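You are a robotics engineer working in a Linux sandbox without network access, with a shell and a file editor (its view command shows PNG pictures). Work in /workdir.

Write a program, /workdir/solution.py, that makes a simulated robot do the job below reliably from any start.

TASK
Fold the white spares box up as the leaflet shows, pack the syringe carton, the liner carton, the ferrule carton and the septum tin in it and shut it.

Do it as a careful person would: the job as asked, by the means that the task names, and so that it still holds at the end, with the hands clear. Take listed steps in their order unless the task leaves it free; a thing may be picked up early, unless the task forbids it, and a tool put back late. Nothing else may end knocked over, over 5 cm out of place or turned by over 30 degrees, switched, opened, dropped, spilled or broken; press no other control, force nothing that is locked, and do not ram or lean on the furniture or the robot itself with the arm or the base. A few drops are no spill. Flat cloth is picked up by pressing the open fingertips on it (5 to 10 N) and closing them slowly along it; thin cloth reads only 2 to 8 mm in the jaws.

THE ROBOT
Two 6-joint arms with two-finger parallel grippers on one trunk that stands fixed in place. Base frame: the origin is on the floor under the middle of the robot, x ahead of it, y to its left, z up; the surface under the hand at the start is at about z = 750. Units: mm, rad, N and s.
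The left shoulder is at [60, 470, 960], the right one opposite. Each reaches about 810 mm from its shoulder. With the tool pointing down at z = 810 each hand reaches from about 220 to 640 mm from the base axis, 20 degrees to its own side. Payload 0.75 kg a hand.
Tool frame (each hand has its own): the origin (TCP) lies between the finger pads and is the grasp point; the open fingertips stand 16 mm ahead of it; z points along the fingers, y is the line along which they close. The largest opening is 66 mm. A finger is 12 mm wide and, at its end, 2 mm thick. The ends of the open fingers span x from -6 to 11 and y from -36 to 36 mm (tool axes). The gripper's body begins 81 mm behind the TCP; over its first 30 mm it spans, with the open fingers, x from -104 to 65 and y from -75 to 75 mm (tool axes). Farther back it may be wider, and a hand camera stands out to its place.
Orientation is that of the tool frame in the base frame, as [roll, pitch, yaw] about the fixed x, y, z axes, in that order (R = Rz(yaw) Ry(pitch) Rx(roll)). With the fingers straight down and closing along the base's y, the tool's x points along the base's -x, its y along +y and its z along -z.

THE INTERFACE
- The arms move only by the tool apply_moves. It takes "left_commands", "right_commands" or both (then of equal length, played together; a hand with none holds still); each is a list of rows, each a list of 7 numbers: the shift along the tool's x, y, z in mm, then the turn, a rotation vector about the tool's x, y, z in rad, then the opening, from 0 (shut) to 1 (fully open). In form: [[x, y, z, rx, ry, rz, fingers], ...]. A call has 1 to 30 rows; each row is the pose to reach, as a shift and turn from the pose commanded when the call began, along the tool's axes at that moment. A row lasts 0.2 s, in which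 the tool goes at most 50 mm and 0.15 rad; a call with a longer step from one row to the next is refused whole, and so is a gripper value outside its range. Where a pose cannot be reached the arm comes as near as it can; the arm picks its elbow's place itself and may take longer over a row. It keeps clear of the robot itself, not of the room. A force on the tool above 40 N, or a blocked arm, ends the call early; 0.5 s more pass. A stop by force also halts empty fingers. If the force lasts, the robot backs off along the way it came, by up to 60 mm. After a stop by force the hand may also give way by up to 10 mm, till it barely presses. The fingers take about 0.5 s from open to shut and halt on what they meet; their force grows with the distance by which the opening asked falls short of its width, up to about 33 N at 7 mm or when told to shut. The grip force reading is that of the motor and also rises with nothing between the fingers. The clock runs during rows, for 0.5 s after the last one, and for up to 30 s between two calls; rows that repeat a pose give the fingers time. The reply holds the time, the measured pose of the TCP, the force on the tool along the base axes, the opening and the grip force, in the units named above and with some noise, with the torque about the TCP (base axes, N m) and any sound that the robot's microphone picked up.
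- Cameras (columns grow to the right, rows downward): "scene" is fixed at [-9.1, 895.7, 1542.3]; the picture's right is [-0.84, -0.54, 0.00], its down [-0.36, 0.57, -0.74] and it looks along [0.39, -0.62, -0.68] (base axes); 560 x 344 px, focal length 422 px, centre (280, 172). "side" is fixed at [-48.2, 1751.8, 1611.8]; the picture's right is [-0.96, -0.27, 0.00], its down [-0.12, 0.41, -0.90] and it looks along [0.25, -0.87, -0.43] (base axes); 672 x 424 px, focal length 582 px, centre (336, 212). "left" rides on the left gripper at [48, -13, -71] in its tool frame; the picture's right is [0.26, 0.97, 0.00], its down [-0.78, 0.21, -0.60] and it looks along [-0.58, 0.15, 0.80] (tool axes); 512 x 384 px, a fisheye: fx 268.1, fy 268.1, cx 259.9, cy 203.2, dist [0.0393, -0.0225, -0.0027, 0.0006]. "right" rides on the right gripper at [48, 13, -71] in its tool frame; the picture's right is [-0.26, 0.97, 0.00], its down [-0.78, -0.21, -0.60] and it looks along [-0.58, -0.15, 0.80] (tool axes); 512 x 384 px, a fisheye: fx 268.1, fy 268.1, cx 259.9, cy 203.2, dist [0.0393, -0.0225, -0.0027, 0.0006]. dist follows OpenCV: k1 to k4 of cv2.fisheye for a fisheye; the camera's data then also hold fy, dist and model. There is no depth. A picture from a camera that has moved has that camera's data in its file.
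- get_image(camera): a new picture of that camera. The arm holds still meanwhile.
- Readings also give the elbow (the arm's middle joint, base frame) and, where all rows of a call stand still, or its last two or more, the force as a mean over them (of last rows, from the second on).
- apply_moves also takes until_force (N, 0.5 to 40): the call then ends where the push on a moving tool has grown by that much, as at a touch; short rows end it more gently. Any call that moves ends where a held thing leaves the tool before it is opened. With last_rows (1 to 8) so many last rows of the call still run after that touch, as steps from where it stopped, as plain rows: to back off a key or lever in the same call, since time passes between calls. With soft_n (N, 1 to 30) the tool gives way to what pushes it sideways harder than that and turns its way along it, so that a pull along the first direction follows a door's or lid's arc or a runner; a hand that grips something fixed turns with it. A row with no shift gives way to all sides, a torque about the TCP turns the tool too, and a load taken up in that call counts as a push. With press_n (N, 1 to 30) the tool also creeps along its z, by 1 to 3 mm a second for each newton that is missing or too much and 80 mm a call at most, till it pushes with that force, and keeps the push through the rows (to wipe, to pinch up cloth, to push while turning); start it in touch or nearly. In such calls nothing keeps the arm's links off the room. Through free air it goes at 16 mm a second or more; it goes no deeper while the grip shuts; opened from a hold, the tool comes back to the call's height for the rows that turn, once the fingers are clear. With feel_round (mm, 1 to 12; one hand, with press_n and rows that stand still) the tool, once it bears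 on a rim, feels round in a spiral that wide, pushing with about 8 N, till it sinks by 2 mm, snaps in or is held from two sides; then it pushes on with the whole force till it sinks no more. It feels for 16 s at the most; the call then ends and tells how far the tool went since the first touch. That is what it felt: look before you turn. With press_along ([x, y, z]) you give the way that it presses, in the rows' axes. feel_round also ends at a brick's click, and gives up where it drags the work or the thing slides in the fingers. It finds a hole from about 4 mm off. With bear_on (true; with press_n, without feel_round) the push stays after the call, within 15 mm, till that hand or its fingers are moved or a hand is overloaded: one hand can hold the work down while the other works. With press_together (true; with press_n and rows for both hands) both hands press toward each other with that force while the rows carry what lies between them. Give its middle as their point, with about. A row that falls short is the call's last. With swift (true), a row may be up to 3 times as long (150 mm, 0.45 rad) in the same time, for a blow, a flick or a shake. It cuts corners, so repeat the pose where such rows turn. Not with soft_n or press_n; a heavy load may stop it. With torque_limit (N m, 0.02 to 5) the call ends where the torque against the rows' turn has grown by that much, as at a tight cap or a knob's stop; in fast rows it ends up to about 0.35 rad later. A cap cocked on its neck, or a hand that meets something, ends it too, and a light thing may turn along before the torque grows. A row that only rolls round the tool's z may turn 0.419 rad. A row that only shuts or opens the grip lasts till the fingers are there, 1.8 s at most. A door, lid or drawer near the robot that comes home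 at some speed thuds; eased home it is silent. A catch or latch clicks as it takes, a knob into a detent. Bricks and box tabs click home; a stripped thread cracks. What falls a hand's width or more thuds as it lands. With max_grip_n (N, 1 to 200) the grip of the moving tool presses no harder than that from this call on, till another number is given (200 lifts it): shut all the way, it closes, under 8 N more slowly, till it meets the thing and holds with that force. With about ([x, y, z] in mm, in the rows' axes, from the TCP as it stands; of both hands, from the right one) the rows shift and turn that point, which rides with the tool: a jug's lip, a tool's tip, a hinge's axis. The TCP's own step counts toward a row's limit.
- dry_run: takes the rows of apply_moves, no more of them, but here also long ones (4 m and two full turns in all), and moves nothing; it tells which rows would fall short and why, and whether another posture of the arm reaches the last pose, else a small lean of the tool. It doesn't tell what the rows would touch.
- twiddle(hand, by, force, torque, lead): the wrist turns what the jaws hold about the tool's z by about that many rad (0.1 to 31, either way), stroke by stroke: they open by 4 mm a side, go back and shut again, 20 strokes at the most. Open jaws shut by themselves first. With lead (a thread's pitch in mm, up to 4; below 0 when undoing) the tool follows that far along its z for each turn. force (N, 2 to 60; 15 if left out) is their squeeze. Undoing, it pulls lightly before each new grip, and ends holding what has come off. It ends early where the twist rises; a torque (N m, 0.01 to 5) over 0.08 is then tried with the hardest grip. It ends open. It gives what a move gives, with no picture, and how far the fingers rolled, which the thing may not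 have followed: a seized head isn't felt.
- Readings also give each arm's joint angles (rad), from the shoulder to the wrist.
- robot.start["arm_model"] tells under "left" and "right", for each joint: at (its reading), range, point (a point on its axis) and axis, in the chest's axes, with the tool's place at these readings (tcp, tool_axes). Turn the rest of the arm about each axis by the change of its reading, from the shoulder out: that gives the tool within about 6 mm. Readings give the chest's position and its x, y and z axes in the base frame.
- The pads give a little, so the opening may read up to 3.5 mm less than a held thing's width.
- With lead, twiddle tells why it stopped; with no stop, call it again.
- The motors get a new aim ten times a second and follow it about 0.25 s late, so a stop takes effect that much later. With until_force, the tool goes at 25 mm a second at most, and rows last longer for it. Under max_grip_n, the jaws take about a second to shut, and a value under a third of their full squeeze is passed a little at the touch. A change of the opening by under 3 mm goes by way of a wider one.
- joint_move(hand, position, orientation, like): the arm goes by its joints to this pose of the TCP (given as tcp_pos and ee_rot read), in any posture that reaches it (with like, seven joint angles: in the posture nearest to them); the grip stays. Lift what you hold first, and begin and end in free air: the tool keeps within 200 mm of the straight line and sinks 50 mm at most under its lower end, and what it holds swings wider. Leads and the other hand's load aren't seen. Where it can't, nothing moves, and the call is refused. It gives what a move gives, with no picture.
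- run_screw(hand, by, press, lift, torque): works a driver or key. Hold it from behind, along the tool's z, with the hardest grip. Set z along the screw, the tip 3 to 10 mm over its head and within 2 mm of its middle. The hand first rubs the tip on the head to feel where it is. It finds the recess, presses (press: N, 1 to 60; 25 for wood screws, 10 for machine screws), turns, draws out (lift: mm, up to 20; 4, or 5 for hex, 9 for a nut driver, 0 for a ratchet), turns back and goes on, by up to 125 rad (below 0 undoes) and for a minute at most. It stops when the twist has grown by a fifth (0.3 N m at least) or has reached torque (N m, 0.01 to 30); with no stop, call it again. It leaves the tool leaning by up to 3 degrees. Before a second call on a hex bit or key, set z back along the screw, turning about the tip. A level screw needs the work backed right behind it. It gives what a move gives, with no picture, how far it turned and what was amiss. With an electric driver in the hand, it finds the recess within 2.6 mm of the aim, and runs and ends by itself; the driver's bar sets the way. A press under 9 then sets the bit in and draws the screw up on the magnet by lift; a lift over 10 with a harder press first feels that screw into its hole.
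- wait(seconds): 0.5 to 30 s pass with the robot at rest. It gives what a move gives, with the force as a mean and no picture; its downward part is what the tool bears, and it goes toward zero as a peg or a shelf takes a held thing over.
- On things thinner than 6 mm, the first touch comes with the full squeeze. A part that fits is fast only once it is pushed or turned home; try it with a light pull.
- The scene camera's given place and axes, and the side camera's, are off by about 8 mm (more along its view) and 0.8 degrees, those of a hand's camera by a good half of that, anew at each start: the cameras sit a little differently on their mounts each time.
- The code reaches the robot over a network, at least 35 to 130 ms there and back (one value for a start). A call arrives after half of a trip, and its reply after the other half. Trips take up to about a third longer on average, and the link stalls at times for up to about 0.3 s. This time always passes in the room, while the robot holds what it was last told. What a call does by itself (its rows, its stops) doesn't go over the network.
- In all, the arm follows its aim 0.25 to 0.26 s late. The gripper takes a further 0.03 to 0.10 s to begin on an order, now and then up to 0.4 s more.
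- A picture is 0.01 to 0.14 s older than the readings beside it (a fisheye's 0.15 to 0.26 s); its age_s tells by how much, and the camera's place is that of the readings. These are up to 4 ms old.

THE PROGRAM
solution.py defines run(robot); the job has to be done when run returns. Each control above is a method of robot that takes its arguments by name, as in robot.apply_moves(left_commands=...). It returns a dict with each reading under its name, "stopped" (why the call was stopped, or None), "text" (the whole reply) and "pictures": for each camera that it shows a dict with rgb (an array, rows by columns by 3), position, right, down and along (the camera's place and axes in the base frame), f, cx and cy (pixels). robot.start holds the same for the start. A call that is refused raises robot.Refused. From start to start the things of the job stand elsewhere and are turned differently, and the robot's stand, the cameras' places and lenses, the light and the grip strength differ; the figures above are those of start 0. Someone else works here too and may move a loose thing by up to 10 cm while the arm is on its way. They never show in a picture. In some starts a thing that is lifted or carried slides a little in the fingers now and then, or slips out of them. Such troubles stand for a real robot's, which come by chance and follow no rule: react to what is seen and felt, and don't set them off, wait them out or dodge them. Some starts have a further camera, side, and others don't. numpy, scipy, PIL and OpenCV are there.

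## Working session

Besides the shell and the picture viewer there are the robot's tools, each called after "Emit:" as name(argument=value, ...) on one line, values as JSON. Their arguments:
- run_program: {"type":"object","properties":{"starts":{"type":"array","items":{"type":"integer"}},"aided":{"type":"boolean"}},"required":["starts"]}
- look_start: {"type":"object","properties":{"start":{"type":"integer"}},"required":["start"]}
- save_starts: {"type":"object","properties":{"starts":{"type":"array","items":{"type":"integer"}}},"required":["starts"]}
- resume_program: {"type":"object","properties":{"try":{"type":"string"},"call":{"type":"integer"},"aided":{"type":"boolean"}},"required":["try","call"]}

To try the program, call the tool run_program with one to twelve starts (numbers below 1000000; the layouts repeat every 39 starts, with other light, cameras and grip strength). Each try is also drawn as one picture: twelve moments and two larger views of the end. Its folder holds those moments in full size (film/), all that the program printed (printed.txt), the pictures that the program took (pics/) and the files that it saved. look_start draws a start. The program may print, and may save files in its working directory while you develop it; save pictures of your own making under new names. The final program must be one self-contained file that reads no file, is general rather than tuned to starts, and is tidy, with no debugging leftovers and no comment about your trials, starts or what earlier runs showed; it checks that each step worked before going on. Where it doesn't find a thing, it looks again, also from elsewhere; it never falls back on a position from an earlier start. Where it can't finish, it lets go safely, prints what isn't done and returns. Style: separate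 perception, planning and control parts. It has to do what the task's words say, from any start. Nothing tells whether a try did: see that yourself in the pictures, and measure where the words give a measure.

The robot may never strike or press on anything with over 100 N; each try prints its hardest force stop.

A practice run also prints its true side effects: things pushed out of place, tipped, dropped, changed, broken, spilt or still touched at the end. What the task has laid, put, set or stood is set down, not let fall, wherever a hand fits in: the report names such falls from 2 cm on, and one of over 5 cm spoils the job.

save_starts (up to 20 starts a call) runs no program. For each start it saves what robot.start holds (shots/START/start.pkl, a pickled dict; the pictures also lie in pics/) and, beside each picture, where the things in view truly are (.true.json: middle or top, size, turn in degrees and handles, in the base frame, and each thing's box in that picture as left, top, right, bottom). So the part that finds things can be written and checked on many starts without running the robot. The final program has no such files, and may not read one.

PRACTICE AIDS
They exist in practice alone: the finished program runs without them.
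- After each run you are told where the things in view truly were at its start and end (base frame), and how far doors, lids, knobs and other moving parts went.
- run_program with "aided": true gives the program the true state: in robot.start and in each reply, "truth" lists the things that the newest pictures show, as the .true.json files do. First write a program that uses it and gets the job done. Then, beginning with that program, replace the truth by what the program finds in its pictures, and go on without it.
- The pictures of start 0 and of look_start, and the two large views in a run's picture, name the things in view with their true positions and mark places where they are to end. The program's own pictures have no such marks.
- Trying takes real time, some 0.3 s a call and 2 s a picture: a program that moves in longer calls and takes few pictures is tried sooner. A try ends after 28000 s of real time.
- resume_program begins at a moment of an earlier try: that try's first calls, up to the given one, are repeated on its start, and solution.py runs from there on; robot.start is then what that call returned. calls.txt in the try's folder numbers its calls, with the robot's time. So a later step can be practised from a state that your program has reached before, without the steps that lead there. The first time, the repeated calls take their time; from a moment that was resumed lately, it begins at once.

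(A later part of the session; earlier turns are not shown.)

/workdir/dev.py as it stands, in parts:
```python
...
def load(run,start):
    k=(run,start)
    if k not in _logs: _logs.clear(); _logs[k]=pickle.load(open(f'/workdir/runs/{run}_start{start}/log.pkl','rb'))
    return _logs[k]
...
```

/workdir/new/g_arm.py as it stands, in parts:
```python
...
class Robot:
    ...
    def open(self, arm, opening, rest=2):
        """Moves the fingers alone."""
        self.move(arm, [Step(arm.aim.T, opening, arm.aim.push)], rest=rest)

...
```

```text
truly, at the start (base frame, mm): white spares box middle [481.0, 277.0, 751.0], turned 8.0 degrees; syringe carton middle [591.0, -89.0, 764.0], turned -93.0 degrees; white spares box inside top [480.0, 278.0, 753.0], turned 8.0 degrees; liner carton middle [512.0, -72.0, 763.0], turned -98.0 degrees; ferrule carton middle [431.0, -33.0, 763.0], turned -91.0 degrees; septum tin middle [423.0, -119.0, 764.0], turned -95.0 degrees; white spares box left side middle [364.0, 259.0, 751.0], turned to 0.0 degrees (shut 90.0, open 0.0); white spares box left front ear middle [380.0, 153.0, 751.0], turned to -0.0 degrees (shut 90.0, open 0.0); white spares box left back ear middle [348.0, 366.0, 751.0], turned to 0.0 degrees (shut 90.0, open 0.0); grey picking tray middle [503.0, -81.0, 756.0], turned -95.0 degrees; white spares box front wall middle [497.0, 170.0, 751.0], turned to -0.0 degrees (shut 90.0, open 0.0); white spares box back wall middle [465.0, 384.0, 751.0], turned to -0.0 degrees (shut 90.0, open 0.0); white spares box wall top middle [501.0, 140.0, 751.0], turned to -0.0 degrees (shut 90.0, open 0.0); white spares box inner wall middle [505.0, 111.0, 751.0], turned to -0.0 degrees (shut 90.0, open 0.0); white spares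 box right side middle [598.0, 294.0, 751.0], turned to 0.0 degrees (shut 90.0, open 0.0); white spares box left lid wing middle [343.0, 473.0, 751.0], turned to 0.0 degrees (shut 90.0, open 0.0)
truly, at the end (base frame, mm): white spares box middle [410.0, 259.0, 751.0], turned -19.0 degrees; syringe carton middle [591.0, -89.0, 764.0], turned -93.0 degrees; white spares box inside top [410.0, 260.0, 753.0], turned -19.0 degrees; liner carton middle [512.0, -72.0, 763.0], turned -98.0 degrees; ferrule carton middle [431.0, -33.0, 763.0], turned -91.0 degrees; septum tin middle [423.0, -119.0, 764.0], turned -95.0 degrees; white spares box wall top middle [373.0, 153.0, 798.0], turned to 43.4 degrees (shut 90.0, open 0.0); white spares box inner wall middle [381.0, 176.0, 809.0], turned to 64.1 degrees (shut 90.0, open 0.0); white spares box left back ear middle [375.0, 357.0, 781.0], turned to 83.8 degrees (shut 90.0, open 0.0); white spares box front wall middle [378.0, 167.0, 773.0], turned to 53.9 degrees (shut 90.0, open 0.0); white spares box right back ear middle [502.0, 319.0, 781.0], turned to 72.1 degrees (shut 90.0, open 0.0); white spares box back wall middle [446.0, 361.0, 752.0], turned to 0.0 degrees (shut 90.0, open 0.0); white spares box left front ear middle [322.0, 206.0, 781.0], turned to 88.4 degrees (shut 90.0, open 0.0); white spares box right front ear middle [445.0, 162.0, 781.0], turned to 88.4 degrees (shut 90.0, open 0.0); white spares box left side middle [321.0, 290.0, 778.0], turned to 83.2 degrees (shut 90.0, open 0.0); white spares box right side middle [499.0, 227.0, 778.0], turned to 83.2 degrees (shut 90.0, open 0.0)
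truly, parts that move: white spares box left side turns from 90 (shut) to 0 (open) degrees: 0 at the start, 0 to 142.1 on the way, 83.2 at the end; white spares box left front ear turns from 90 (shut) to 0 (open) degrees: -0 at the start, -12.2 to 158.4 on the way, 88.4 at the end; white spares box left back ear turns from 90 (shut) to 0 (open) degrees: 0 at the start, -12.4 to 159.7 on the way, 83.8 at the end; white spares box front wall turns from 90 (shut) to 0 (open) degrees: -0 at the start, -0 to 102.2 on the way, 53.9 at the end; white spares box back wall turns from 90 (shut) to 0 (open) degrees: -0 at the start, -2.9 to 1.1 on the way, 0 at the end; white spares box wall top turns from 90 (shut) to 0 (open) degrees: -0 at the start, -0.1 to 79.7 on the way, 43.4 at the end; white spares box inner wall turns from 90 (shut) to 0 (open) degrees: -0 at the start, -0 to 109.2 on the way, 64.1 at the end; white spares box right side turns from 90 (shut) to 0 (open) degrees: 0 at the start, 0 to 141.9 on the way, 83.2 at the end

start 268: the program ran to its end; ended at 876 s after 419 calls; force stops 4, the hardest at 41 N; side effects: none; picture: runs/089_start268/film.png
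truly, at the start (base frame, mm): white spares box middle [374.0, 211.0, 751.0], turned -5.0 degrees; syringe carton middle [381.0, -360.0, 764.0], turned -168.0 degrees; white spares box inside top [374.0, 213.0, 753.0], turned -5.0 degrees; liner carton middle [377.0, -280.0, 763.0], turned -173.0 degrees; ferrule carton middle [394.0, -191.0, 763.0], turned -166.0 degrees; septum tin middle [308.0, -206.0, 764.0], turned -170.0 degrees; white spares box front wall middle [364.0, 103.0, 751.0], turned to -0.0 degrees (shut 90.0, open 0.0); white spares box wall top middle [362.0, 74.0, 751.0], turned to -0.0 degrees (shut 90.0, open 0.0); white spares box inner wall middle [359.0, 44.0, 751.0], turned to -0.0 degrees (shut 90.0, open 0.0); white spares box left front ear middle [247.0, 115.0, 751.0], turned to -0.0 degrees (shut 90.0, open 0.0); grey picking tray middle [366.0, -273.0, 756.0], turned -170.0 degrees; white spares box left side middle [256.0, 222.0, 751.0], turned to 0.0 degrees (shut 90.0, open 0.0); white spares box right front ear middle [482.0, 94.0, 751.0], turned to -0.0 degrees (shut 90.0, open 0.0); headspace cap middle [605.0, -164.0, 821.0], turned -90.0 degrees; white spares box right side middle [492.0, 201.0, 751.0], turned to 0.0 degrees (shut 90.0, open 0.0); headspace cap middle [613.0, -112.0, 821.0], turned -90.0 degrees
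truly, at the end (base frame, mm): white spares box middle [372.0, 235.0, 751.0], turned -15.0 degrees; syringe carton middle [381.0, -360.0, 764.0], turned -168.0 degrees; white spares box inside top [372.0, 237.0, 753.0], turned -15.0 degrees; liner carton middle [377.0, -280.0, 763.0], turned -173.0 degrees; ferrule carton middle [394.0, -191.0, 763.0], turned -166.0 degrees; septum tin middle [308.0, -206.0, 764.0], turned -170.0 degrees; white spares box wall top middle [341.0, 123.0, 796.0], turned to 20.0 degrees (shut 90.0, open 0.0); white spares box inner wall middle [347.0, 143.0, 814.0], turned to 74.7 degrees (shut 90.0, open 0.0); white spares box left back ear middle [330.0, 335.0, 781.0], turned to 75.9 degrees (shut 90.0, open 0.0); white spares box front wall middle [346.0, 140.0, 772.0], turned to 50.8 degrees (shut 90.0, open 0.0); white spares box right back ear middle [457.0, 298.0, 781.0], turned to 80.2 degrees (shut 90.0, open 0.0); white spares box back wall middle [400.0, 340.0, 752.0], turned to 0.0 degrees (shut 90.0, open 0.0); white spares box left front ear middle [288.0, 176.0, 781.0], turned to 88.6 degrees (shut 90.0, open 0.0); white spares box right front ear middle [414.0, 142.0, 781.0], turned to 88.6 degrees (shut 90.0, open 0.0); white spares box left side middle [281.0, 260.0, 778.0], turned to 84.1 degrees (shut 90.0, open 0.0); white spares box right side middle [463.0, 211.0, 778.0], turned to 84.2 degrees (shut 90.0, open 0.0)
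truly, parts that move: white spares box front wall turns from 90 (shut) to 0 (open) degrees: -0 at the start, -0 to 93.3 on the way, 50.8 at the end; white spares box wall top turns from 90 (shut) to 0 (open) degrees: -0 at the start, -0.8 to 44.8 on the way, 20 at the end; white spares box inner wall turns from 90 (shut) to 0 (open) degrees: -0 at the start, -0 to 128.5 on the way, 74.7 at the end; white spares box left front ear turns from 90 (shut) to 0 (open) degrees: -0 at the start, -16.3 to 160 on the way, 88.6 at the end; white spares box left side turns from 90 (shut) to 0 (open) degrees: 0 at the start, 0 to 143.8 on the way, 84.1 at the end; white spares box right front ear turns from 90 (shut) to 0 (open) degrees: -0 at the start, -16.5 to 156.5 on the way, 88.6 at the end; white spares box right side turns from 90 (shut) to 0 (open) degrees: 0 at the start, 0 to 143.9 on the way, 84.2 at the end; white spares box back wall turns from 90 (shut) to 0 (open) degrees: -0 at the start, -3.9 to 1.4 on the way, 0 at the end

start 270: the program ran to its end; ended at 824 s after 433 calls; force stops 3, the hardest at 40 N; side effects: spares is still touched; picture: runs/089_start270/film.png
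truly, at the start (base frame, mm): white spares box middle [470.0, 337.0, 751.0], turned 15.0 degrees; syringe carton middle [540.0, -122.0, 764.0], turned -136.0 degrees; white spares box inside top [470.0, 339.0, 753.0], turned 15.0 degrees; liner carton middle [493.0, -56.0, 763.0], turned -141.0 degrees; ferrule carton middle [461.0, 28.0, 763.0], turned -134.0 degrees; septum tin middle [396.0, -30.0, 764.0], turned -138.0 degrees; grey picking tray middle [481.0, -56.0, 756.0], turned -138.0 degrees; white spares box left side middle [356.0, 307.0, 751.0], turned to 0.0 degrees (shut 90.0, open 0.0); white spares box left front ear middle [384.0, 203.0, 751.0], turned to -0.0 degrees (shut 90.0, open 0.0); white spares box front wall middle [498.0, 232.0, 751.0], turned to -0.0 degrees (shut 90.0, open 0.0); white spares box wall top middle [506.0, 204.0, 751.0], turned to -0.0 degrees (shut 90.0, open 0.0); white spares box inner wall middle [513.0, 175.0, 751.0], turned to -0.0 degrees (shut 90.0, open 0.0); white spares box left back ear middle [328.0, 411.0, 751.0], turned to 0.0 degrees (shut 90.0, open 0.0); white spares box back wall middle [442.0, 442.0, 751.0], turned to -0.0 degrees (shut 90.0, open 0.0); white spares box right side middle [584.0, 368.0, 751.0], turned to 0.0 degrees (shut 90.0, open 0.0); white spares box right front ear middle [612.0, 264.0, 751.0], turned to -0.0 degrees (shut 90.0, open 0.0)
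truly, at the end (base frame, mm): white spares box middle [388.0, 341.0, 751.0], turned -10.0 degrees; syringe carton middle [540.0, -122.0, 764.0], turned -136.0 degrees; white spares box inside top [388.0, 342.0, 753.0], turned -10.0 degrees; liner carton middle [493.0, -56.0, 763.0], turned -141.0 degrees; ferrule carton middle [461.0, 28.0, 763.0], turned -134.0 degrees; septum tin middle [396.0, -30.0, 764.0], turned -138.0 degrees; white spares box left back ear middle [338.0, 432.0, 781.0], turned to 84.2 degrees (shut 90.0, open 0.0); white spares box left side middle [295.0, 357.0, 778.0], turned to 83.9 degrees (shut 90.0, open 0.0); white spares box back wall middle [407.0, 447.0, 751.0], turned to 0.1 degrees (shut 90.0, open 0.0); white spares box right back ear middle [470.0, 411.0, 783.0], turned to 78.6 degrees (shut 90.0, open 0.0); white spares box left front ear middle [309.0, 273.0, 781.0], turned to 85.6 degrees (shut 90.0, open 0.0); white spares box right side middle [483.0, 324.0, 778.0], turned to 79.2 degrees (shut 90.0, open 0.0); white spares box front wall middle [369.0, 234.0, 754.0], turned to 4.6 degrees (shut 90.0, open 0.0); white spares box right front ear middle [440.0, 249.0, 783.0], turned to 85.0 degrees (shut 90.0, open 0.0); white spares box inner wall middle [358.0, 177.0, 763.0], turned to 4.5 degrees (shut 90.0, open 0.0); white spares box wall top middle [363.0, 205.0, 756.0], turned to 4.6 degrees (shut 90.0, open 0.0)
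truly, parts that move: white spares box left side turns from 90 (shut) to 0 (open) degrees: 0 at the start, 0 to 143.5 on the way, 83.9 at the end; white spares box left front ear turns from 90 (shut) to 0 (open) degrees: -0 at the start, -15.3 to 158.6 on the way, 85.6 at the end; white spares box front wall turns from 90 (shut) to 0 (open) degrees: -0 at the start, -0 to 21.3 on the way, 4.6 at the end; white spares box wall top turns from 90 (shut) to 0 (open) degrees: -0 at the start, -0.1 to 22.4 on the way, 4.6 at the end; white spares box inner wall turns from 90 (shut) to 0 (open) degrees: -0 at the start, -0.1 to 21.7 on the way, 4.5 at the end; white spares box left back ear turns from 90 (shut) to 0 (open) degrees: 0 at the start, -15.6 to 159.2 on the way, 84.2 at the end; white spares box back wall turns from 90 (shut) to 0 (open) degrees: -0 at the start, -3.7 to 1.4 on the way, 0.1 at the end; white spares box right side turns from 90 (shut) to 0 (open) degrees: 0 at the start, 0 to 145 on the way, 79.2 at the end

start 271: the program ran to its end; ended at 483 s after 279 calls; force stops 0; side effects: none; picture: runs/089_start271/film.png
truly, at the start (base frame, mm): white spares box middle [454.0, 216.0, 751.0], turned 0.0 degrees; syringe carton middle [609.0, -129.0, 764.0], turned -91.0 degrees; white spares box inside top [454.0, 217.0, 753.0], turned 0.0 degrees; liner carton middle [529.0, -115.0, 763.0], turned -96.0 degrees; ferrule carton middle [447.0, -80.0, 763.0], turned -89.0 degrees; septum tin middle [443.0, -167.0, 764.0], turned -93.0 degrees; white spares box left front ear middle [337.0, 107.0, 751.0], turned to -0.0 degrees (shut 90.0, open 0.0); white spares box left side middle [336.0, 215.0, 751.0], turned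 to 0.0 degrees (shut 90.0, open 0.0); white spares box front wall middle [455.0, 107.0, 751.0], turned to -0.0 degrees (shut 90.0, open 0.0); white spares box wall top middle [455.0, 78.0, 751.0], turned to -0.0 degrees (shut 90.0, open 0.0); white spares box inner wall middle [455.0, 48.0, 751.0], turned to -0.0 degrees (shut 90.0, open 0.0); white spares box left back ear middle [335.0, 322.0, 751.0], turned to 0.0 degrees (shut 90.0, open 0.0); grey picking tray middle [521.0, -125.0, 756.0], turned -93.0 degrees; white spares box back wall middle [453.0, 324.0, 751.0], turned to -0.0 degrees (shut 90.0, open 0.0); white spares box right front ear middle [573.0, 109.0, 751.0], turned to -0.0 degrees (shut 90.0, open 0.0); white spares box right side middle [572.0, 217.0, 751.0], turned to 0.0 degrees (shut 90.0, open 0.0)
truly, at the end (base frame, mm): white spares box middle [440.0, 322.0, 752.0], turned -1.0 degrees; syringe carton middle [609.0, -129.0, 764.0], turned -91.0 degrees; white spares box inside top [440.0, 323.0, 753.0], turned -1.0 degrees; liner carton middle [529.0, -115.0, 763.0], turned -96.0 degrees; ferrule carton middle [447.0, -80.0, 763.0], turned -89.0 degrees; septum tin middle [443.0, -167.0, 764.0], turned -93.0 degrees; white spares box back wall middle [442.0, 430.0, 752.0], turned to -0.1 degrees (shut 90.0, open 0.0); white spares box left back ear middle [325.0, 431.0, 761.0], turned to 0.3 degrees (shut 90.0, open 0.0); white spares box left side middle [324.0, 323.0, 760.0], turned to 19.5 degrees (shut 90.0, open 0.0); white spares box right side middle [536.0, 320.0, 778.0], turned to 81.2 degrees (shut 90.0, open 0.0); white spares box right back ear middle [539.0, 428.0, 778.0], turned to -2.5 degrees (shut 90.0, open 0.0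); white spares box lid middle [443.0, 533.0, 752.0], turned to 0.1 degrees (shut 90.0, open 0.0); white spares box front wall middle [439.0, 214.0, 752.0], turned to 0.0 degrees (shut 90.0, open 0.0); white spares box left front ear middle [322.0, 216.0, 761.0], turned to 0.6 degrees (shut 90.0, open 0.0); white spares box left lid wing middle [336.0, 538.0, 752.0], turned to 1.1 degrees (shut 90.0, open 0.0); white spares box right front ear middle [535.0, 213.0, 778.0], turned to -2.1 degrees (shut 90.0, open 0.0)
truly, parts that move: white spares box left front ear turns from 90 (shut) to 0 (open) degrees: -0 at the start, -0 to 1.1 on the way, 0.6 at the end; white spares box left side turns from 90 (shut) to 0 (open) degrees: 0 at the start, 0 to 41 on the way, 19.5 at the end; white spares box front wall turns from 90 (shut) to 0 (open) degrees: -0 at the start, -0 to 0.9 on the way, 0 at the end; white spares box wall top turns from 90 (shut) to 0 (open) degrees: -0 at the start, -0.2 to -0 on the way, -0.1 at the end; white spares box inner wall turns from 90 (shut) to 0 (open) degrees: -0 at the start, -0.1 to -0 on the way, -0 at the end; white spares box left back ear turns from 90 (shut) to 0 (open) degrees: 0 at the start, 0 to 0.5 on the way, 0.3 at the end; white spares box back wall turns from 90 (shut) to 0 (open) degrees: -0 at the start, -0.7 to 0.2 on the way, -0.1 at the end; white spares box right front ear turns from 90 (shut) to 0 (open) degrees: -0 at the start, -15.3 to 0.4 on the way, -2.1 at the end
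```

```bash
cd /workdir; for s in 234 236 240 246 250 252 255 258 266 268 270 271; do echo "== $s: $(grep -h STATE runs/089_start$s/more.txt | awk '{printf "%s@%s ", $2,$4}' | cut -d' ' -f5-)"; grep -h -E "TROUBLE|Trying|CRASH" runs/089_start$s/more.txt | sed 's/Trying again to //' | cut -c1-95 | uniq -c; done
```

```text
== 234: 
      2 fold a side up: no hold on side_r
      4 fold a side up: no hold on side_l
      3 move the box: no hold on side_l
      1 turn an ear in: could not move the box
      3 move the box: no hold on side_l
      1 turn an ear in: could not move the box
      3 move the box: no hold on side_l
      1 turn an ear in: could not move the box
      3 move the box: no hold on side_l
      1 turn an ear in: could not move the box
      1 TROUBLE could not turn an ear in
== 236: ears@201 front@450 back@524 wings@562 pack@674 shut@705 
      1 lock the front wall: the box cannot be made out
      1 lock the front wall: stopped in row 5 (left hand): the force on the tool passed its limit at 40
      1 lock the front wall: stopped in row 4 (left hand): the force on the tool passed its limit at 40
== 240: 
      1 TROUBLE could not move the box
== 246: ears@238 
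      3 fold a side up: no hold on side_r
      3 lock the front wall: stopped in row 4 (right hand): the force on the tool passed its limit at 4
      1 TROUBLE could not lock the front wall
== 250: ears@317 
      5 fold a side up: no hold on side_r
      1 fold a side up: left hand out of reach, approached as far as the arm can: row 9 (row 9: the arm
      1 fold a side up: no hold on side_l
      1 lock the front wall: the right arm cannot reach [302. 236. 812.]
      1 lock the front wall: the right arm cannot reach [349. 210. 791.]
      1 lock the front wall: the right arm cannot reach [349. 214. 803.]
      1 TROUBLE could not lock the front wall
== 252: ears@265 
      2 fold a side up: no hold on side_r
      3 fold a side up: no hold on side_l
      1 lock the front wall: stopped in row 10 (right hand): the force on the tool passed its limit at 
      1 lock the front wall: stopped in row 9 (right hand): the force on the tool passed its limit at 4
      1 lock the front wall: stopped in row 7 (right hand): the force on the tool passed its limit at 4
      1 lock the front wall: stopped in row 8 (right hand): the force on the tool passed its limit at 4
      1 lock the front wall: stopped in row 9 (right hand): the force on the tool passed its limit at 4
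      1 TROUBLE could not lock the front wall
== 255: 
      1 fold a side up: no hold on side_r
      1 fold a side up: no hold on side_l
      4 turn an ear in: no hold on ear_lb
      1 TROUBLE could not turn an ear in
== 258: 
      1 TROUBLE could not move the box
== 266: ears@214 
      1 fold a side up: no hold on side_l
      1 lock the front wall: stopped in row 9 (right hand): the force on the tool passed its limit at 4
      2 lock the front wall: stopped in row 4 (left hand): the force on the tool passed its limit at 40
      1 TROUBLE could not lock the front wall
== 268: ears@180 
      1 fold a side up: no hold on side_l
      1 lock the front wall: stopped in row 4 (left hand): the force on the tool passed its limit at 40
      1 lock the front wall: stopped in row 3 (left hand): the force on the tool passed its limit at 41
      1 lock the front wall: stopped in row 3 (left hand): the force on the tool passed its limit at 40
      1 lock the front wall: stopped in row 4 (left hand): the force on the tool passed its limit at 40
      1 TROUBLE could not lock the front wall
== 270: ears@217 
      1 lock the front wall: stopped in row 4 (right hand): the force on the tool passed its limit at 4
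      1 lock the front wall: stopped in row 11 (right hand): the force on the tool passed its limit at 
      1 lock the front wall: stopped in row 4 (right hand): the force on the tool passed its limit at 4
      1 TROUBLE could not lock the front wall
== 271: 
      4 fold a side up: no hold on side_r
      3 fold a side up: no hold on side_l
      1 turn an ear in: no hold on ear_lb
      1 turn an ear in: left hand out of reach, approached as far as the arm can: row 5 (row 5: the arm
      1 turn an ear in: the left arm cannot reach [318. 448. 809.]
      1 turn an ear in: no hold on ear_lb
      1 TROUBLE could not turn an ear in
```

```bash
cd /workdir; W=130 ./tr 089 240 22 45 | grep -v " go "; W=130 ./tr 089 258 20 45 | grep -v " go "
```

```text
22 SEE look l ok 24 0.87 0.3s at 368,316,y32 d(1,1,y1)
23 53s drag L(1,0.7,11.3 w65.9 g0 F5) | 367,315,0,y31 
24 54s drag L(-1,3.5,3.2 w65.9 g0 F18) | 367,315,0,y31 
25 56s drag L(-12,11.0,3.5 w65.3 g0 F14) | 364,319,0,y31 
26 58s drag L(-12,18.4,3.8 w65.1 g0 F14) | 361,325,0,y31 
27 59s drag L(0,-0.1,81.7 w66.0 g0 F-7) | 360,326,0,y31 
29 SEE look l ok 31 0.88 5.3s at 361,327,y31 d(1,1,y-0)
31 SEE look l ok 23 0.87 0.2s at 361,328,y31 d(1,2,y-0)
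32 70s drag L(0,-0.5,9.3 w66.0 g0 F5) | 360,326,0,y31 
33 71s drag L(-1,2.2,2.6 w65.8 g0 F21) | 360,326,0,y31 
34 73s drag L(-11,2.9,3.0 w65.8 g0 F19) | 360,326,0,y31 
35 75s drag L(-1,0.2,81.4 w65.8 g0 F-8) | 360,326,0,y31 
37 SEE look l ok 32 0.91 0.3s at 359,326,y30 d(-1,0,y-1)
39 SEE look l ok 23 0.89 0.2s at 359,326,y30 d(-1,-0,y-1)
40 81s drag L(1,-0.5,11.0 w65.8 g0 F4) | 360,326,0,y31 
41 82s drag L(-1,2.7,2.7 w65.6 g0 F21) | 360,326,0,y31 
42 84s drag L(-11,3.2,2.6 w65.7 g0 F20) | 360,326,0,y31 
43 85s drag L(2,-0.8,82.1 w66.2 g0 F-8) | 359,326,0,y31 
45 SEE look l ok 32 0.93 0.3s at 358,325,y29 d(-1,-1,y-2)
TROUBLE could not move the box
20 SEE look l ok 20 0.93 0.2s at 342,175,y29 d(1,2,y0)
21 48s drag L(2,-0.7,10.7 w65.9 g0 F4) | 341,173,0,y29 
22 49s drag L(1,3.0,2.9 w65.6 g0 F16) | 341,173,0,y29 
23 53s drag L(58,92.3,3.4 w64.7 g0 F17) | 354,279,0,y25 rf=1 
24 54s drag L(65,98.3,3.7 w64.6 g0 F18) | 356,287,0,y24 
25 55s drag L(-1,-0.3,84.0 w65.9 g0 F-8) | 356,287,0,y24 
27 SEE look l ok 29 0.91 0.3s at 356,286,y24 d(-0,-1,y-0)
29 SEE look l ok 22 0.92 0.3s at 356,286,y24 d(-0,-1,y-0)
30 62s drag L(-1,0.2,8.7 w65.9 g0 F4) | 356,287,0,y24 
31 63s drag L(-3,2.6,2.4 w65.5 g0 F18) | 356,287,0,y24 
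32 64s drag L(-5,3.9,2.4 w65.7 g0 F16) | 356,287,0,y24 
33 66s drag L(-1,0.7,82.7 w66.2 g0 F-7) | 356,287,0,y24 
35 SEE look l ok 22 0.94 0.3s at 355,285,y23 d(-1,-2,y-1)
37 SEE look l ok 21 0.89 0.2s at 355,285,y23 d(-1,-2,y-1)
38 72s drag L(0,0.9,11.4 w66.2 g0 F4) | 356,287,0,y24 
39 74s drag L(-1,2.1,2.6 w65.2 g0 F20) | 356,287,0,y24 
40 75s drag L(-5,3.0,2.8 w64.9 g0 F19) | 356,287,0,y24 
41 76s drag L(-4,6.8,2.8 w64.5 g0 F17) | 357,291,0,y23 
42 78s drag L(-0,0.7,81.5 w65.9 g0 F-7) | 357,292,0,y23 
44 SEE look l ok 29 0.93 0.3s at 355,288,y22 d(-2,-4,y-1)
TROUBLE could not move the box
```

```bash
cd /workdir; for f in runs/0[5-8]*_start*/more.txt; do grep -m4 -h " drag" $f | awk -v f=$f 'NR==2{a=$0} NR==4{print f; print "   " a; print "   " $0}' | sed -E 's/R\([^)]*\) //; s/<[a-z_]*//' | cut -c1-90 | paste -sd' ' | tr -s ' '; done | sed 's/runs\///; s/\/more.txt//' | tail -22; python3 - <<'EOF'
import pickle,numpy as np
for s,ns in((240,(23,24,25,26)),(258,(21,22,23,24))):
    log=pickle.load(open(f'runs/089_start{s}/log.pkl','rb'))
    for n in ns: r=log[n][2]; print(s,n,r['left_ee_rot'],r['left_wrist_force'],r['left_wrist_torque'])
EOF
```

```text
079_start6 24 53s drag L(-0,2.6,2.7 w65.9 g0 F14) | 367,315,0,y31 26 55s drag L(3,39.7,2.4 w64.8 g0 F13) | 352,347,0,y31 
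080_start3 355 659s drag L(-2,1.1,2.8 w65.7 g0 F17) | 288,260,0,y-13 sl=83 357 664s drag L(1,-0.8,83.3 w66.2 g0 F-7) | 385,224,0,y-6 








089_start234 23 53s drag L(-1,2.8,3.0 w65.9 g0 F23) | 412,257,0,y0 25 56s drag L(-60,34.3,3.7 w65.2 g0 F13) | 352,287,0,y-2 
089_start236 23 53s drag L(-2,1.5,3.8 w65.9 g0 F22) | 460,214,0,y-14 25 56s drag L(-58,64.9,4.0 w65.4 g0 F14) | 419,287,0,y-15 
089_start240 24 54s drag L(-1,3.5,3.2 w65.9 g0 F18) | 367,315,0,y31 26 58s drag L(-12,18.4,3.8 w65.1 g0 F14) | 361,325,0,y31 
089_start246 23 51s drag L(-3,3.0,3.3 w66.0 g0 F20) | 348,249,0,y2 25 54s drag L(2,44.4,4.1 w64.3 g0 F19) | 352,288,0,y2 
089_start250 23 54s drag L(-3,1.5,2.8 w66.2 g0 F20) | 375,392,0,y15 25 57s drag L(-36,-40.4,2.6 w66.2 g0 F20) | 354,345,0,y12 
089_start252 23 51s drag L(-1,2.5,2.9 w66.0 g0 F23) | 346,263,0,y9 25 53s drag L(8,26.8,3.5 w65.1 g0 F15) | 352,286,0,y9 
089_start255 23 49s drag L(-2,1.8,3.0 w66.0 g0 F20) | 472,215,0,y1 25 52s drag L(-51,76.4,4.1 w64.9 g0 F15) | 421,286,0,y0 
089_start258 22 49s drag L(1,3.0,2.9 w65.6 g0 F16) | 341,173,0,y29 24 54s drag L(65,98.3,3.7 w64.6 g0 F18) | 356,287,0,y24 
089_start266 23 50s drag L(-1,2.7,3.5 w66.1 g0 F16) | 481,277,0,y8 25 53s drag L(-57,28.2,4.2 w65.4 g0 F14) | 420,293,0,y6 
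089_start268 23 51s drag L(-1,3.5,2.9 w66.0 g0 F19) | 374,211,0,y-5 25 55s drag L(-35,77.4,4.2 w64.9 g0 F16) | 347,286,0,y-6 
089_start270 23 52s drag L(-1,1.8,3.9 w66.0 g0 F21) | 470,337,0,y15 25 56s drag L(-59,-14.2,4.7 w66.0 g0 F18) | 421,308,0,y12 
089_start271 23 50s drag L(-1,1.8,3.6 w65.6 g0 F16) | 454,216,0,y0 25 53s drag L(-33,72.6,4.7 w64.8 g0 F14) | 422,285,0,y0 
240 23 [3.138, -0.014, -2.585] [3.9, -2.3, 5.2] [0.21, 0.31, -0.05]
240 24 [3.133, -0.016, -2.585] [-0.6, 1.2, 18.4] [0.54, 0.45, -0.08]
240 25 [-3.135, -0.005, -2.92] [13.0, -9.1, 14.2] [0.48, 0.44, 0.14]
240 26 [-3.129, -0.007, -2.934] [8.7, -10.0, 14.1] [0.43, 0.37, 0.1]
258 21 [-3.126, -0.017, -2.602] [2.0, -1.8, 4.0] [0.23, 0.16, -0.08]
258 22 [-3.14, -0.021, -2.6] [0.7, 0.5, 16.5] [0.12, 0.13, -0.03]
258 23 [-3.122, -0.014, -2.901] [5.3, -14.3, 16.6] [0.62, 0.46, 0.11]
258 24 [-3.122, -0.014, -2.904] [3.9, -12.8, 17.5] [0.66, 0.48, 0.07]
```

```bash
cd /workdir; grep -h -E "fork|SEE look<look_at_flap|pinch.* s[lr]=|Trying" runs/089_start271/more.txt | sed -E 's/R\([^)]*\) //; s/<[a-z_]*//; s/ [0-9]+s / /; s/[0-9.]+s at //' | cut -c1-100 | sed -n 1,42p
```

```text
30 SEE look l ok 15 0.94 418,290,y0 d(-4,4,y0) sr-1/0
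42 pinch L(113,0.5,1.1 w63.7 g17 F21) | 423,285,0,y0 sr=1 
43 pinch L(109,-0.3,17.9 w59.4 g6 F15) | 422,285,0,y0 sr=38 
45 pinch L(119,-0.0,62.1 w66.2 g0 F2) | 416,287,1,y-1 sr=16 
47 SEE look l ok 14 0.91 413,291,y-0 d(-3,4,y1) sr18/16
58 pinch L(111,1.3,1.1 w61.4 g12 F22) | 417,286,0,y-1 sr=17 
59 pinch L(104,0.4,16.8 w55.3 g0 F17) | 417,286,0,y-1 sr=20 
62 SEE look l ok 13 0.91 408,292,y-1 d(-4,5,y0) sr21/20
63 go L(136,-0.1,68.4 w50.0 g0 F-0) | 412,287,0,y-1 
64 fork L(122,-0.6,14.4 w50.0 g0 F4) | 412,287,0,y-1 
65 fork L(124,-1.5,9.1 w26.2 g0 F2) | 408,288,1,y-1 
66 fork L(100,-1.0,37.8 w7.5 g16 F-4) | 391,288,4,y-2 sl=1 sr=48 
Trying again to fold a side up: no hold on side_r
74 SEE look l FAIL -0 0.82 408,292,y-1 d(24,3,y1) sr21/23
76 SEE look l ok 15 0.95 381,293,y-2 d(-3,4,y0) sr23/23
78 SEE look l ok 15 0.94 381,292,y-2 d(-3,3,y0)
87 go L(134,0.2,66.9 w50.0 g0 F-0) | 420,284,0,y0 
88 fork L(121,0.2,13.8 w50.0 g0 F3) | 420,284,0,y0 
89 fork L(124,-0.6,7.6 w27.2 g0 F3) | 420,284,0,y0 
90 fork L(101,-1.0,39.2 w6.0 g18 F-3) | 403,284,4,y0 sl=2 sr=52 
Trying again to fold a side up: no hold on side_r
98 SEE look l ok 11 0.92 394,290,y-0 d(-1,5,y1) sr25/25
100 SEE look l ok 15 0.94 394,290,y-0 d(-1,5,y1)
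101 go L(132,0.3,69.2 w50.0 g0 F1) | 395,285,1,y-1 
102 fork L(120,1.2,14.8 w50.0 g0 F4) | 395,285,1,y-1 
103 fork L(122,-0.4,7.8 w27.1 g0 F3) | 395,285,0,y-1 
104 fork L(101,-0.2,34.7 w8.5 g9 F-5) | 381,287,4,y-1 sr=51 
Trying again to fold a side up: no hold on side_r
112 SEE look l ok 10 0.89 373,291,y-1 d(-1,4,y1) sr26/26
114 SEE look l ok 15 0.92 373,291,y-1 d(-1,4,y1)
123 go L(131,-0.1,67.3 w50.1 g0 F-0) | 416,281,0,y0 
124 fork L(118,-0.6,14.1 w50.1 g0 F4) | 416,281,0,y0 
125 fork L(120,-0.4,6.8 w28.1 g0 F3) | 415,282,0,y0 sr=25 
126 fork L(100,-0.0,34.8 w6.1 g9 F-4) | 405,283,3,y0 sr=57 
Trying again to fold a side up: no hold on side_r
134 SEE look l ok 10 0.92 393,288,y-1 d(-1,5,y0) sr29/29
136 SEE look l ok 15 0.94 393,288,y-1 d(-1,5,y0)
137 go L(131,0.2,69.5 w48.9 g0 F0) | 394,283,1,y-1 
138 fork L(117,-0.6,14.4 w48.9 g0 F3) | 394,283,1,y-1 
139 fork L(120,-0.2,9.6 w26.0 g0 F3) | 393,283,1,y-1 
140 fork L(99,-0.8,34.0 w1.7 g28 F-3) | 393,282,1,y-1 sr=74 
147 SEE look l ok 6 0.79 393,295,y-1 d(-2,10,y-0) sr82/83
```

```bash
cd /workdir; for f in runs/07[6-9]_start*/more.txt runs/089_start*/more.txt; do echo -n "$(echo $f | sed 's/runs\///; s/\/more.txt//; s/start//'): "; awk '/ fork</{k++; if(k%3==2){match($0,/L\([^)]*\)/); z=substr($0,RSTART,RLENGTH); split(z,a,/[, ]/); z0=a[3]} if(k%3==0){match($0,/w[0-9.]+ g[0-9]+/); w=substr($0,RSTART,RLENGTH); match($0,/(sr|sl|fl)=[0-9][0-9]+/); printf "[z%s %s %s] ", z0, w, substr($0,RSTART,RLENGTH)}}' $f; echo; done | grep '\[' | cut -c1-250; python3 - <<'EOF'
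import pickle,numpy as np
log=pickle.load(open(f'runs/089_start271/log.pkl','rb'))
k,a,r=log[104]; print([round(x[6]*66,1) for x in a['left_commands']]); print(r['text'][:300])
for n in (105,106): print([round(x[6]*66,1) for x in log[n][1]['left_commands']], log[n][2]['left_grip_width'])
EOF
```

```text
078_0: [z3.0 w23.4 g32 sr=40] [z4.7 w25.8 g33 sr=36] [z4.4 w26.5 g33 sr=36] [z35.0 w2.0 g33 ] [z3.9 w31.2 g0 sl=26] [z5.5 w29.4 g0 sl=27] [z3.8 w14.4 g33 sl=54] [z31.1 w1.9 g33 sl=88] [z31.6 w1.9 g33 sl=89] 
078_14: [z4.7 w24.9 g33 sr=42] [z31.7 w2.1 g33 sr=89] [z4.3 w20.1 g32 sl=43] [z32.7 w1.9 g33 sl=87] [z30.9 w1.8 g33 sl=89] 
078_17: [z4.0 w35.0 g0 sr=25] [z5.2 w21.6 g34 sr=43] [z35.8 w1.5 g33 sr=89] [z5.2 w23.1 g33 sl=36] [z34.4 w2.0 g32 sl=88] [z30.0 w1.7 g33 sl=89] [z28.9 w39.6 g0 ] 
078_21: [z6.0 w24.1 g33 sr=36] [z36.8 w1.9 g33 sr=88] [z5.3 w23.4 g33 sl=30] [z33.5 w1.9 g33 sl=89] [z31.4 w1.8 g33 sl=89] 
078_3: [z4.7 w29.2 g27 sr=32] [z34.6 w1.9 g27 sr=88] [z32.0 w1.6 g27 sr=89] [z9.5 w61.9 g0 ] [z23.1 w4.8 g26 sl=75] 
078_6: [z4.1 w26.8 g32 sr=32] [z35.6 w1.7 g33 sr=89] [z4.4 w34.4 g0 sl=25] [z4.6 w35.9 g0 sl=25] [z4.4 w21.7 g33 sl=39] [z34.0 w1.9 g33 sl=88] 
079_0: [z4.9 w46.8 g0 ] [z26.3 w13.9 g9 sr=40] [z8.1 w60.0 g0 ] [z8.6 w25.0 g3 sr=40] [z35.6 w61.0 g0 ] [z6.4 w28.3 g6 sl=31] [z38.7 w7.8 g12 ] 
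079_14: [z4.8 w46.8 g0 ] [z26.9 w0.0 g0 ] [z9.5 w61.4 g0 ] [z11.8 w22.2 g4 sr=34] [z38.3 w59.2 g0 ] [z5.2 w38.1 g6 sr=32] [z33.1 w8.2 g27 sr=62] [z6.8 w42.6 g0 ] [z19.9 w9.6 g15 sr=58] [z11.6 w57.8 g0 ] [z19.3 w11.4 g8 sr=53] 
079_2: [z5.3 w47.0 g0 ] [z23.8 w0.0 g15 sr=21] [z10.1 w61.7 g0 ] [z13.7 w20.1 g4 sr=35] [z40.9 w59.0 g0 ] [z4.8 w39.5 g4 sr=31] [z33.0 w4.1 g9 sr=80] [z4.6 w45.9 g0 ] [z28.3 w0.7 g0 ] [z9.5 w61.5 g0 ] [z13.8 w13.5 g7 sl=30] [z39.9 w60.2 g0 ] [z5.7 w3
079_21: [z4.1 w44.9 g0 ] [z27.0 w14.1 g9 sr=39] [z10.4 w60.0 g0 ] [z9.9 w23.4 g4 sl=43] 
079_3: [z5.1 w38.5 g8 ] [z23.9 w11.3 g9 sr=50] [z9.9 w58.3 g0 ] [z7.2 w20.1 g2 sr=48] [z33.4 w62.3 g0 ] [z7.0 w24.8 g6 sl=37] [z40.1 w2.2 g27 sl=87] 
079_6: [z4.5 w45.9 g0 ] [z22.8 w13.2 g9 sr=43] [z9.5 w58.7 g0 ] [z8.6 w24.5 g3 sr=42] [z33.1 w60.7 g0 ] [z4.9 w30.8 g0 sl=25] [z36.2 w7.5 g24 sl=61] [z4.7 w44.8 g0 ] [z19.7 w11.0 g7 sl=62] 
089_234: [z5.8 w6.7 g14 sr=49] [z6.8 w6.9 g11 sr=52] [z8.4 w2.6 g24 sr=72] [z8.2 w7.5 g14 sl=46] [z9.2 w6.9 g16 sl=49] [z9.1 w8.3 g10 sl=46] [z6.9 w8.1 g9 sl=47] 
089_236: [z7.8 w3.2 g14 sr=67] [z7.6 w4.3 g19 sl=60] [z6.5 w2.2 g33 fl=74] 
089_246: [z8.5 w7.9 g14 sr=46] [z8.4 w7.9 g11 sr=47] [z6.6 w6.2 g11 sr=55] [z7.2 w2.1 g29 sr=74] [z7.4 w5.9 g16 sl=53] 
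089_250: [z8.4 w6.5 g15 sr=52] [z7.1 w8.4 g9 sr=49] [z8.0 w8.3 g8 sr=51] [z9.1 w27.7 g0 ] [z14.0 w28.4 g1 sr=24] [z15.7 w27.4 g2 ] [z31.9 w10.0 g0 sr=53] [z16.2 w26.7 g0 sl=21] [z15.0 w27.1 g0 sl=22] 
089_252: [z7.1 w7.2 g15 sr=49] [z7.9 w7.6 g10 sr=50] [z7.6 w2.2 g33 sr=74] [z7.8 w6.4 g16 sl=50] [z7.7 w8.1 g8 sl=50] [z8.9 w6.6 g10 sl=54] [z7.6 w1.9 g33 sl=73] 
089_255: [z7.3 w8.0 g9 sr=50] [z7.8 w1.9 g25 sr=74] [z7.7 w6.7 g18 sl=46] 
089_266: [z7.6 w5.4 g13 sr=58] [z8.0 w6.8 g16 sl=46] [z8.7 w5.9 g14 sl=55] 
089_268: [z6.4 w2.1 g33 sr=75] [z8.8 w0.0 g26 sl=18] [z9.1 w5.9 g17 sl=52] 
089_270: [z7.1 w2.0 g33 sr=74] [z7.9 w1.8 g33 sl=74] 
089_271: [z9.1 w7.5 g16 sr=48] [z7.6 w6.0 g18 sr=52] [z7.8 w8.5 g9 sr=51] [z6.8 w6.1 g9 sr=57] [z9.6 w1.7 g28 sr=74] [z7.7 w0.0 g22 sl=17] [z7.7 w0.0 g22 sl=20] [z17.1 w26.1 g1 sl=18] 
[27.4, 25.4, 21.1, 17.4, 14.2, 11.3, 8.7, 6.3, 4.0, 1.9, 0.0, 0.0, 0.0, 0.0, 0.0]
clock: 181.0
left_tcp_pos: [499.4, 280.0, 802.6]
left_ee_rot: [-2.892, 0.077, 1.643]
left_wrist_force: [17.7, -5.6, -4.7]
left_mean force: [18.18, -5.65, -4.0]
left_wrist_torque: [0.13, 0.47, -0.13]
left_grip_width: 8.5
left_gripper_force: 9.0
left_joint angles: [0.339, 0.766, 0.0, 1.286, 0.175, 1.2
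[28.5, 28.5] 28.4
[28.5, 28.5] 28.4
```

```bash
cd /workdir; for s in 234 255 271; do grep -h -E "SEE look<look_at_flap" runs/089_start$s/more.txt | tail -2 | cut -c1-120; done; cat > sees.sh <<'EOF'
#!/bin/bash
# wrong looks of a batch
for f in /workdir/runs/$1_start*/more.txt; do s=$(echo $f | sed 's/.*start//; s/\/.*//'); awk -v s=$s '/ SEE /{bad=0; for(i=1;i<=NF;i++){ if(match($i,/^[a-z]+-?[0-9]+\/-?[0-9]+!!$/)){split($i,p,"/"); gsub(/[a-z]/,"",p[1]); d=p[1]-p[2]; if(d>'${2:-12}'||d<-'${2:-12}')bad=1} if(match($i,/^d\(/)){split($i,q,/[(,y)]/); if(q[2]^2+q[3]^2>81)bad=1}} if(bad||$5=="FAIL")print s,$0}' $f; done | sed -E 's/ SEE look</ /; s/ at [0-9]+,[0-9]+,y-?[0-9]+//' | cut -c1-${W:-125}
EOF
chmod +x sees.sh; ./sees.sh 089 | wc -l; ./sees.sh 089 | grep -v " r " | head -50
```

```text
214 SEE look<look_at_flap l ok 8 0.97 2.0s at 475,317,y6 d(-6,1,y-1) sl80/24!!
216 SEE look<look_at_flap l ok 16 0.98 0.2s at 477,318,y7 d(-4,2,y-0) sl80/24!!
127 SEE look<look_at_flap l ok 9 0.96 4.7s at 482,305,y1 d(4,2,y1) sl129/21!!
129 SEE look<look_at_flap l ok 6 0.77 4.7s at 482,305,y1 d(4,2,y1) sl129/21!!
223 SEE look<look_at_flap l ok 6 0.91 1.7s at 468,304,y0 d(-2,6,y0) sl80/20!!
225 SEE look<look_at_flap l ok 14 0.95 0.2s at 468,304,y0 d(-2,6,y0) sl80/20!!
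140
234 214 look_at_flap l ok 8 0.97 2.0s d(-6,1,y-1) sl80/24!!
234 216 look_at_flap l ok 16 0.98 0.2s d(-4,2,y-0) sl80/24!!
234 218 take l ok 13 0.86 0.2s d(-2,2,y-1) sl80/24!!
234 228 take l ok 15 0.95 0.3s d(-2,2,y-0) sl80/24!!
234 238 take l ok 15 0.90 0.3s d(-2,2,y-0) sl80/24!!
234 254 look_at_ear l ok 23 0.82 2.6s d(-1,2,y0) sl98/24!! lb-2/-0
234 256 take l ok 10 0.89 0.2s d(-2,2,y-0) sl98/24!!
234 266 take l ok 11 0.93 0.2s d(-2,2,y-0) sl98/24!!
234 276 take l ok 10 0.89 0.2s d(-2,2,y-0) sl98/24!!
234 292 look_at_ear l ok 28 0.89 3.1s d(-1,2,y0) sl98/24!! lb0/-0
234 294 take l ok 9 0.92 0.2s d(-2,2,y-0) sl98/24!!
234 306 take l ok 11 0.90 0.3s d(-2,2,y-0) sl98/24!!
234 316 take l ok 11 0.93 0.2s d(-2,2,y-0) sl98/24!!
234 332 look_at_ear l ok 26 0.85 2.9s d(-1,2,y0) sl98/24!! lb0/-0
234 334 take l ok 11 0.93 0.2s d(-3,2,y-0) sl98/24!!
234 344 take l ok 10 0.92 0.2s d(-2,2,y-0) sl98/24!!
234 354 take l ok 10 0.92 0.2s d(-2,2,y-0) sl98/24!!
234 370 look_at_ear l ok 27 0.90 2.9s d(-1,2,y0) sl98/24!! lb0/-0
236 249 see l ok 14 0.73 5.0s d(-2,2,y0) f12/25!! t-5/12!! i-5/8!!
236 350 see l ok 20 0.85 0.3s d(-2,3,y0) f63/57!! t44/25!! i83/68!! sl84/78!!
236 385 see l ok 20 0.88 0.2s d(-3,3,y0) f63/57!! t46/25!! i86/74!! lb82/75!!
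236 697 is_shut l ok 11 0.83 6.8s d(33,184,y0) t83/78!! i95/102!! b88/62?!! l87/19!! fl54/55 lb93/100?!! rb94/100?!! wr90/85!
236 699 is_shut l ok 4 0.62 2.0s d(7,48,y0) t83/78!! i95/102!! b90/62?!! l85/19!! lb92/100?!! rb94/100?!! wr90/85!!
236 701 is_shut l FAIL 2 0.53 2.1s d(7,48,y0) t83/78!! i95/102!! b90/62?!! l85/19!! lb92/100?!! rb94/100?!! wr90/85!!
236 703 is_shut l ok 9 0.79 2.0s d(5,36,y0) t83/78!! i95/102!! b91/62?!! l86/19?!! wr90/85?!!
236 705 is_shut l ok 9 0.85 0.2s d(6,36,y0) t83/78!! i95/102!! b91/62?!! l86/19!! wr90/85!!
246 274 take l ok 23 0.91 0.3s d(-0,2,y-0) f23/0!! t4/-1?!! i4/19?!!
246 281 slide l ok 25 0.89 0.3s d(0,1,y-0) f23/0!! t4/-1!! i4/19!!
246 335 see l ok 21 0.86 4.2s d(-0,0,y0) f45/0!! t25/-0!! i67/19!! lf92/70!!
246 337 see l ok 11 0.77 4.5s d(-0,1,y0) f45/0!! t25/-0!! i67/19!! lf92/70!!
246 342 take l ok 19 0.89 0.3s d(-1,2,y0) t38/-0!! i24/19!! lf92/70!!
246 349 slide l ok 26 0.86 0.3s d(0,1,y-0) t36/-0!! i24/19!! lf92/70!!
246 382 see l ok 25 0.85 0.3s d(-1,0,y-1) t27/-0!! i78/13!! lf92/70!!
246 402 see l ok 25 0.87 0.3s d(-1,0,y-0) t21/-1!! i72/13!! lf91/70!!
246 422 see l ok 22 0.85 0.3s d(-1,1,y-1) t23/-1!! i73/13!! sl89/84!! lf91/70!!
250 431 see l ok 24 0.85 0.3s d(-1,1,y0) f87/8!! t29/11!! i57/92!!
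250 433 see l ok 24 0.89 0.2s d(-0,0,y0) f86/8!! t29/11!! i57/92!!
250 445 slide l ok 33 0.94 0.3s d(-2,1,y0) t26/11!! i78/92!!
250 465 see l ok 30 0.92 0.3s d(-2,0,y1) t25/11!! i78/92!!
250 482 see l ok 32 0.90 0.3s d(-0,1,y1) t24/11!! i78/92!!
252 331 slide l ok 29 0.90 0.3s d(-1,3,y-0) f43/26!! t-5/1!! i-7/16!!
252 356 see l ok 30 0.93 5.2s d(-1,2,y0) f25/47!! t7/-5!! i12/52!! rf85/89!!
252 358 see l ok 26 0.87 0.2s d(-1,2,y0) f25/47!! t7/-5!! i12/52!!
252 363 take l ok 24 0.88 0.2s d(-2,4,y0) t26/-5?!! i17/52!!
252 370 slide l ok 29 0.87 0.3s d(-1,3,y0) t27/-5!! i18/52!!
252 392 see l ok 32 0.91 4.6s d(-1,4,y0) f43/49!! t25/-5!! i14/42!!
252 394 see l ok 28 0.88 0.3s d(-1,3,y0) f43/49!! t25/-5!! i14/42!!
252 399 take l ok 27 0.96 0.2s d(-2,4,y0) t24/-5?!! i14/42!!
252 406 slide l ok 30 0.93 0.3s d(-1,2,y0) t23/-5!! i14/42!!
252 428 see l ok 33 0.91 4.7s d(-1,3,y-0) t21/-7!! i13/41!!
```

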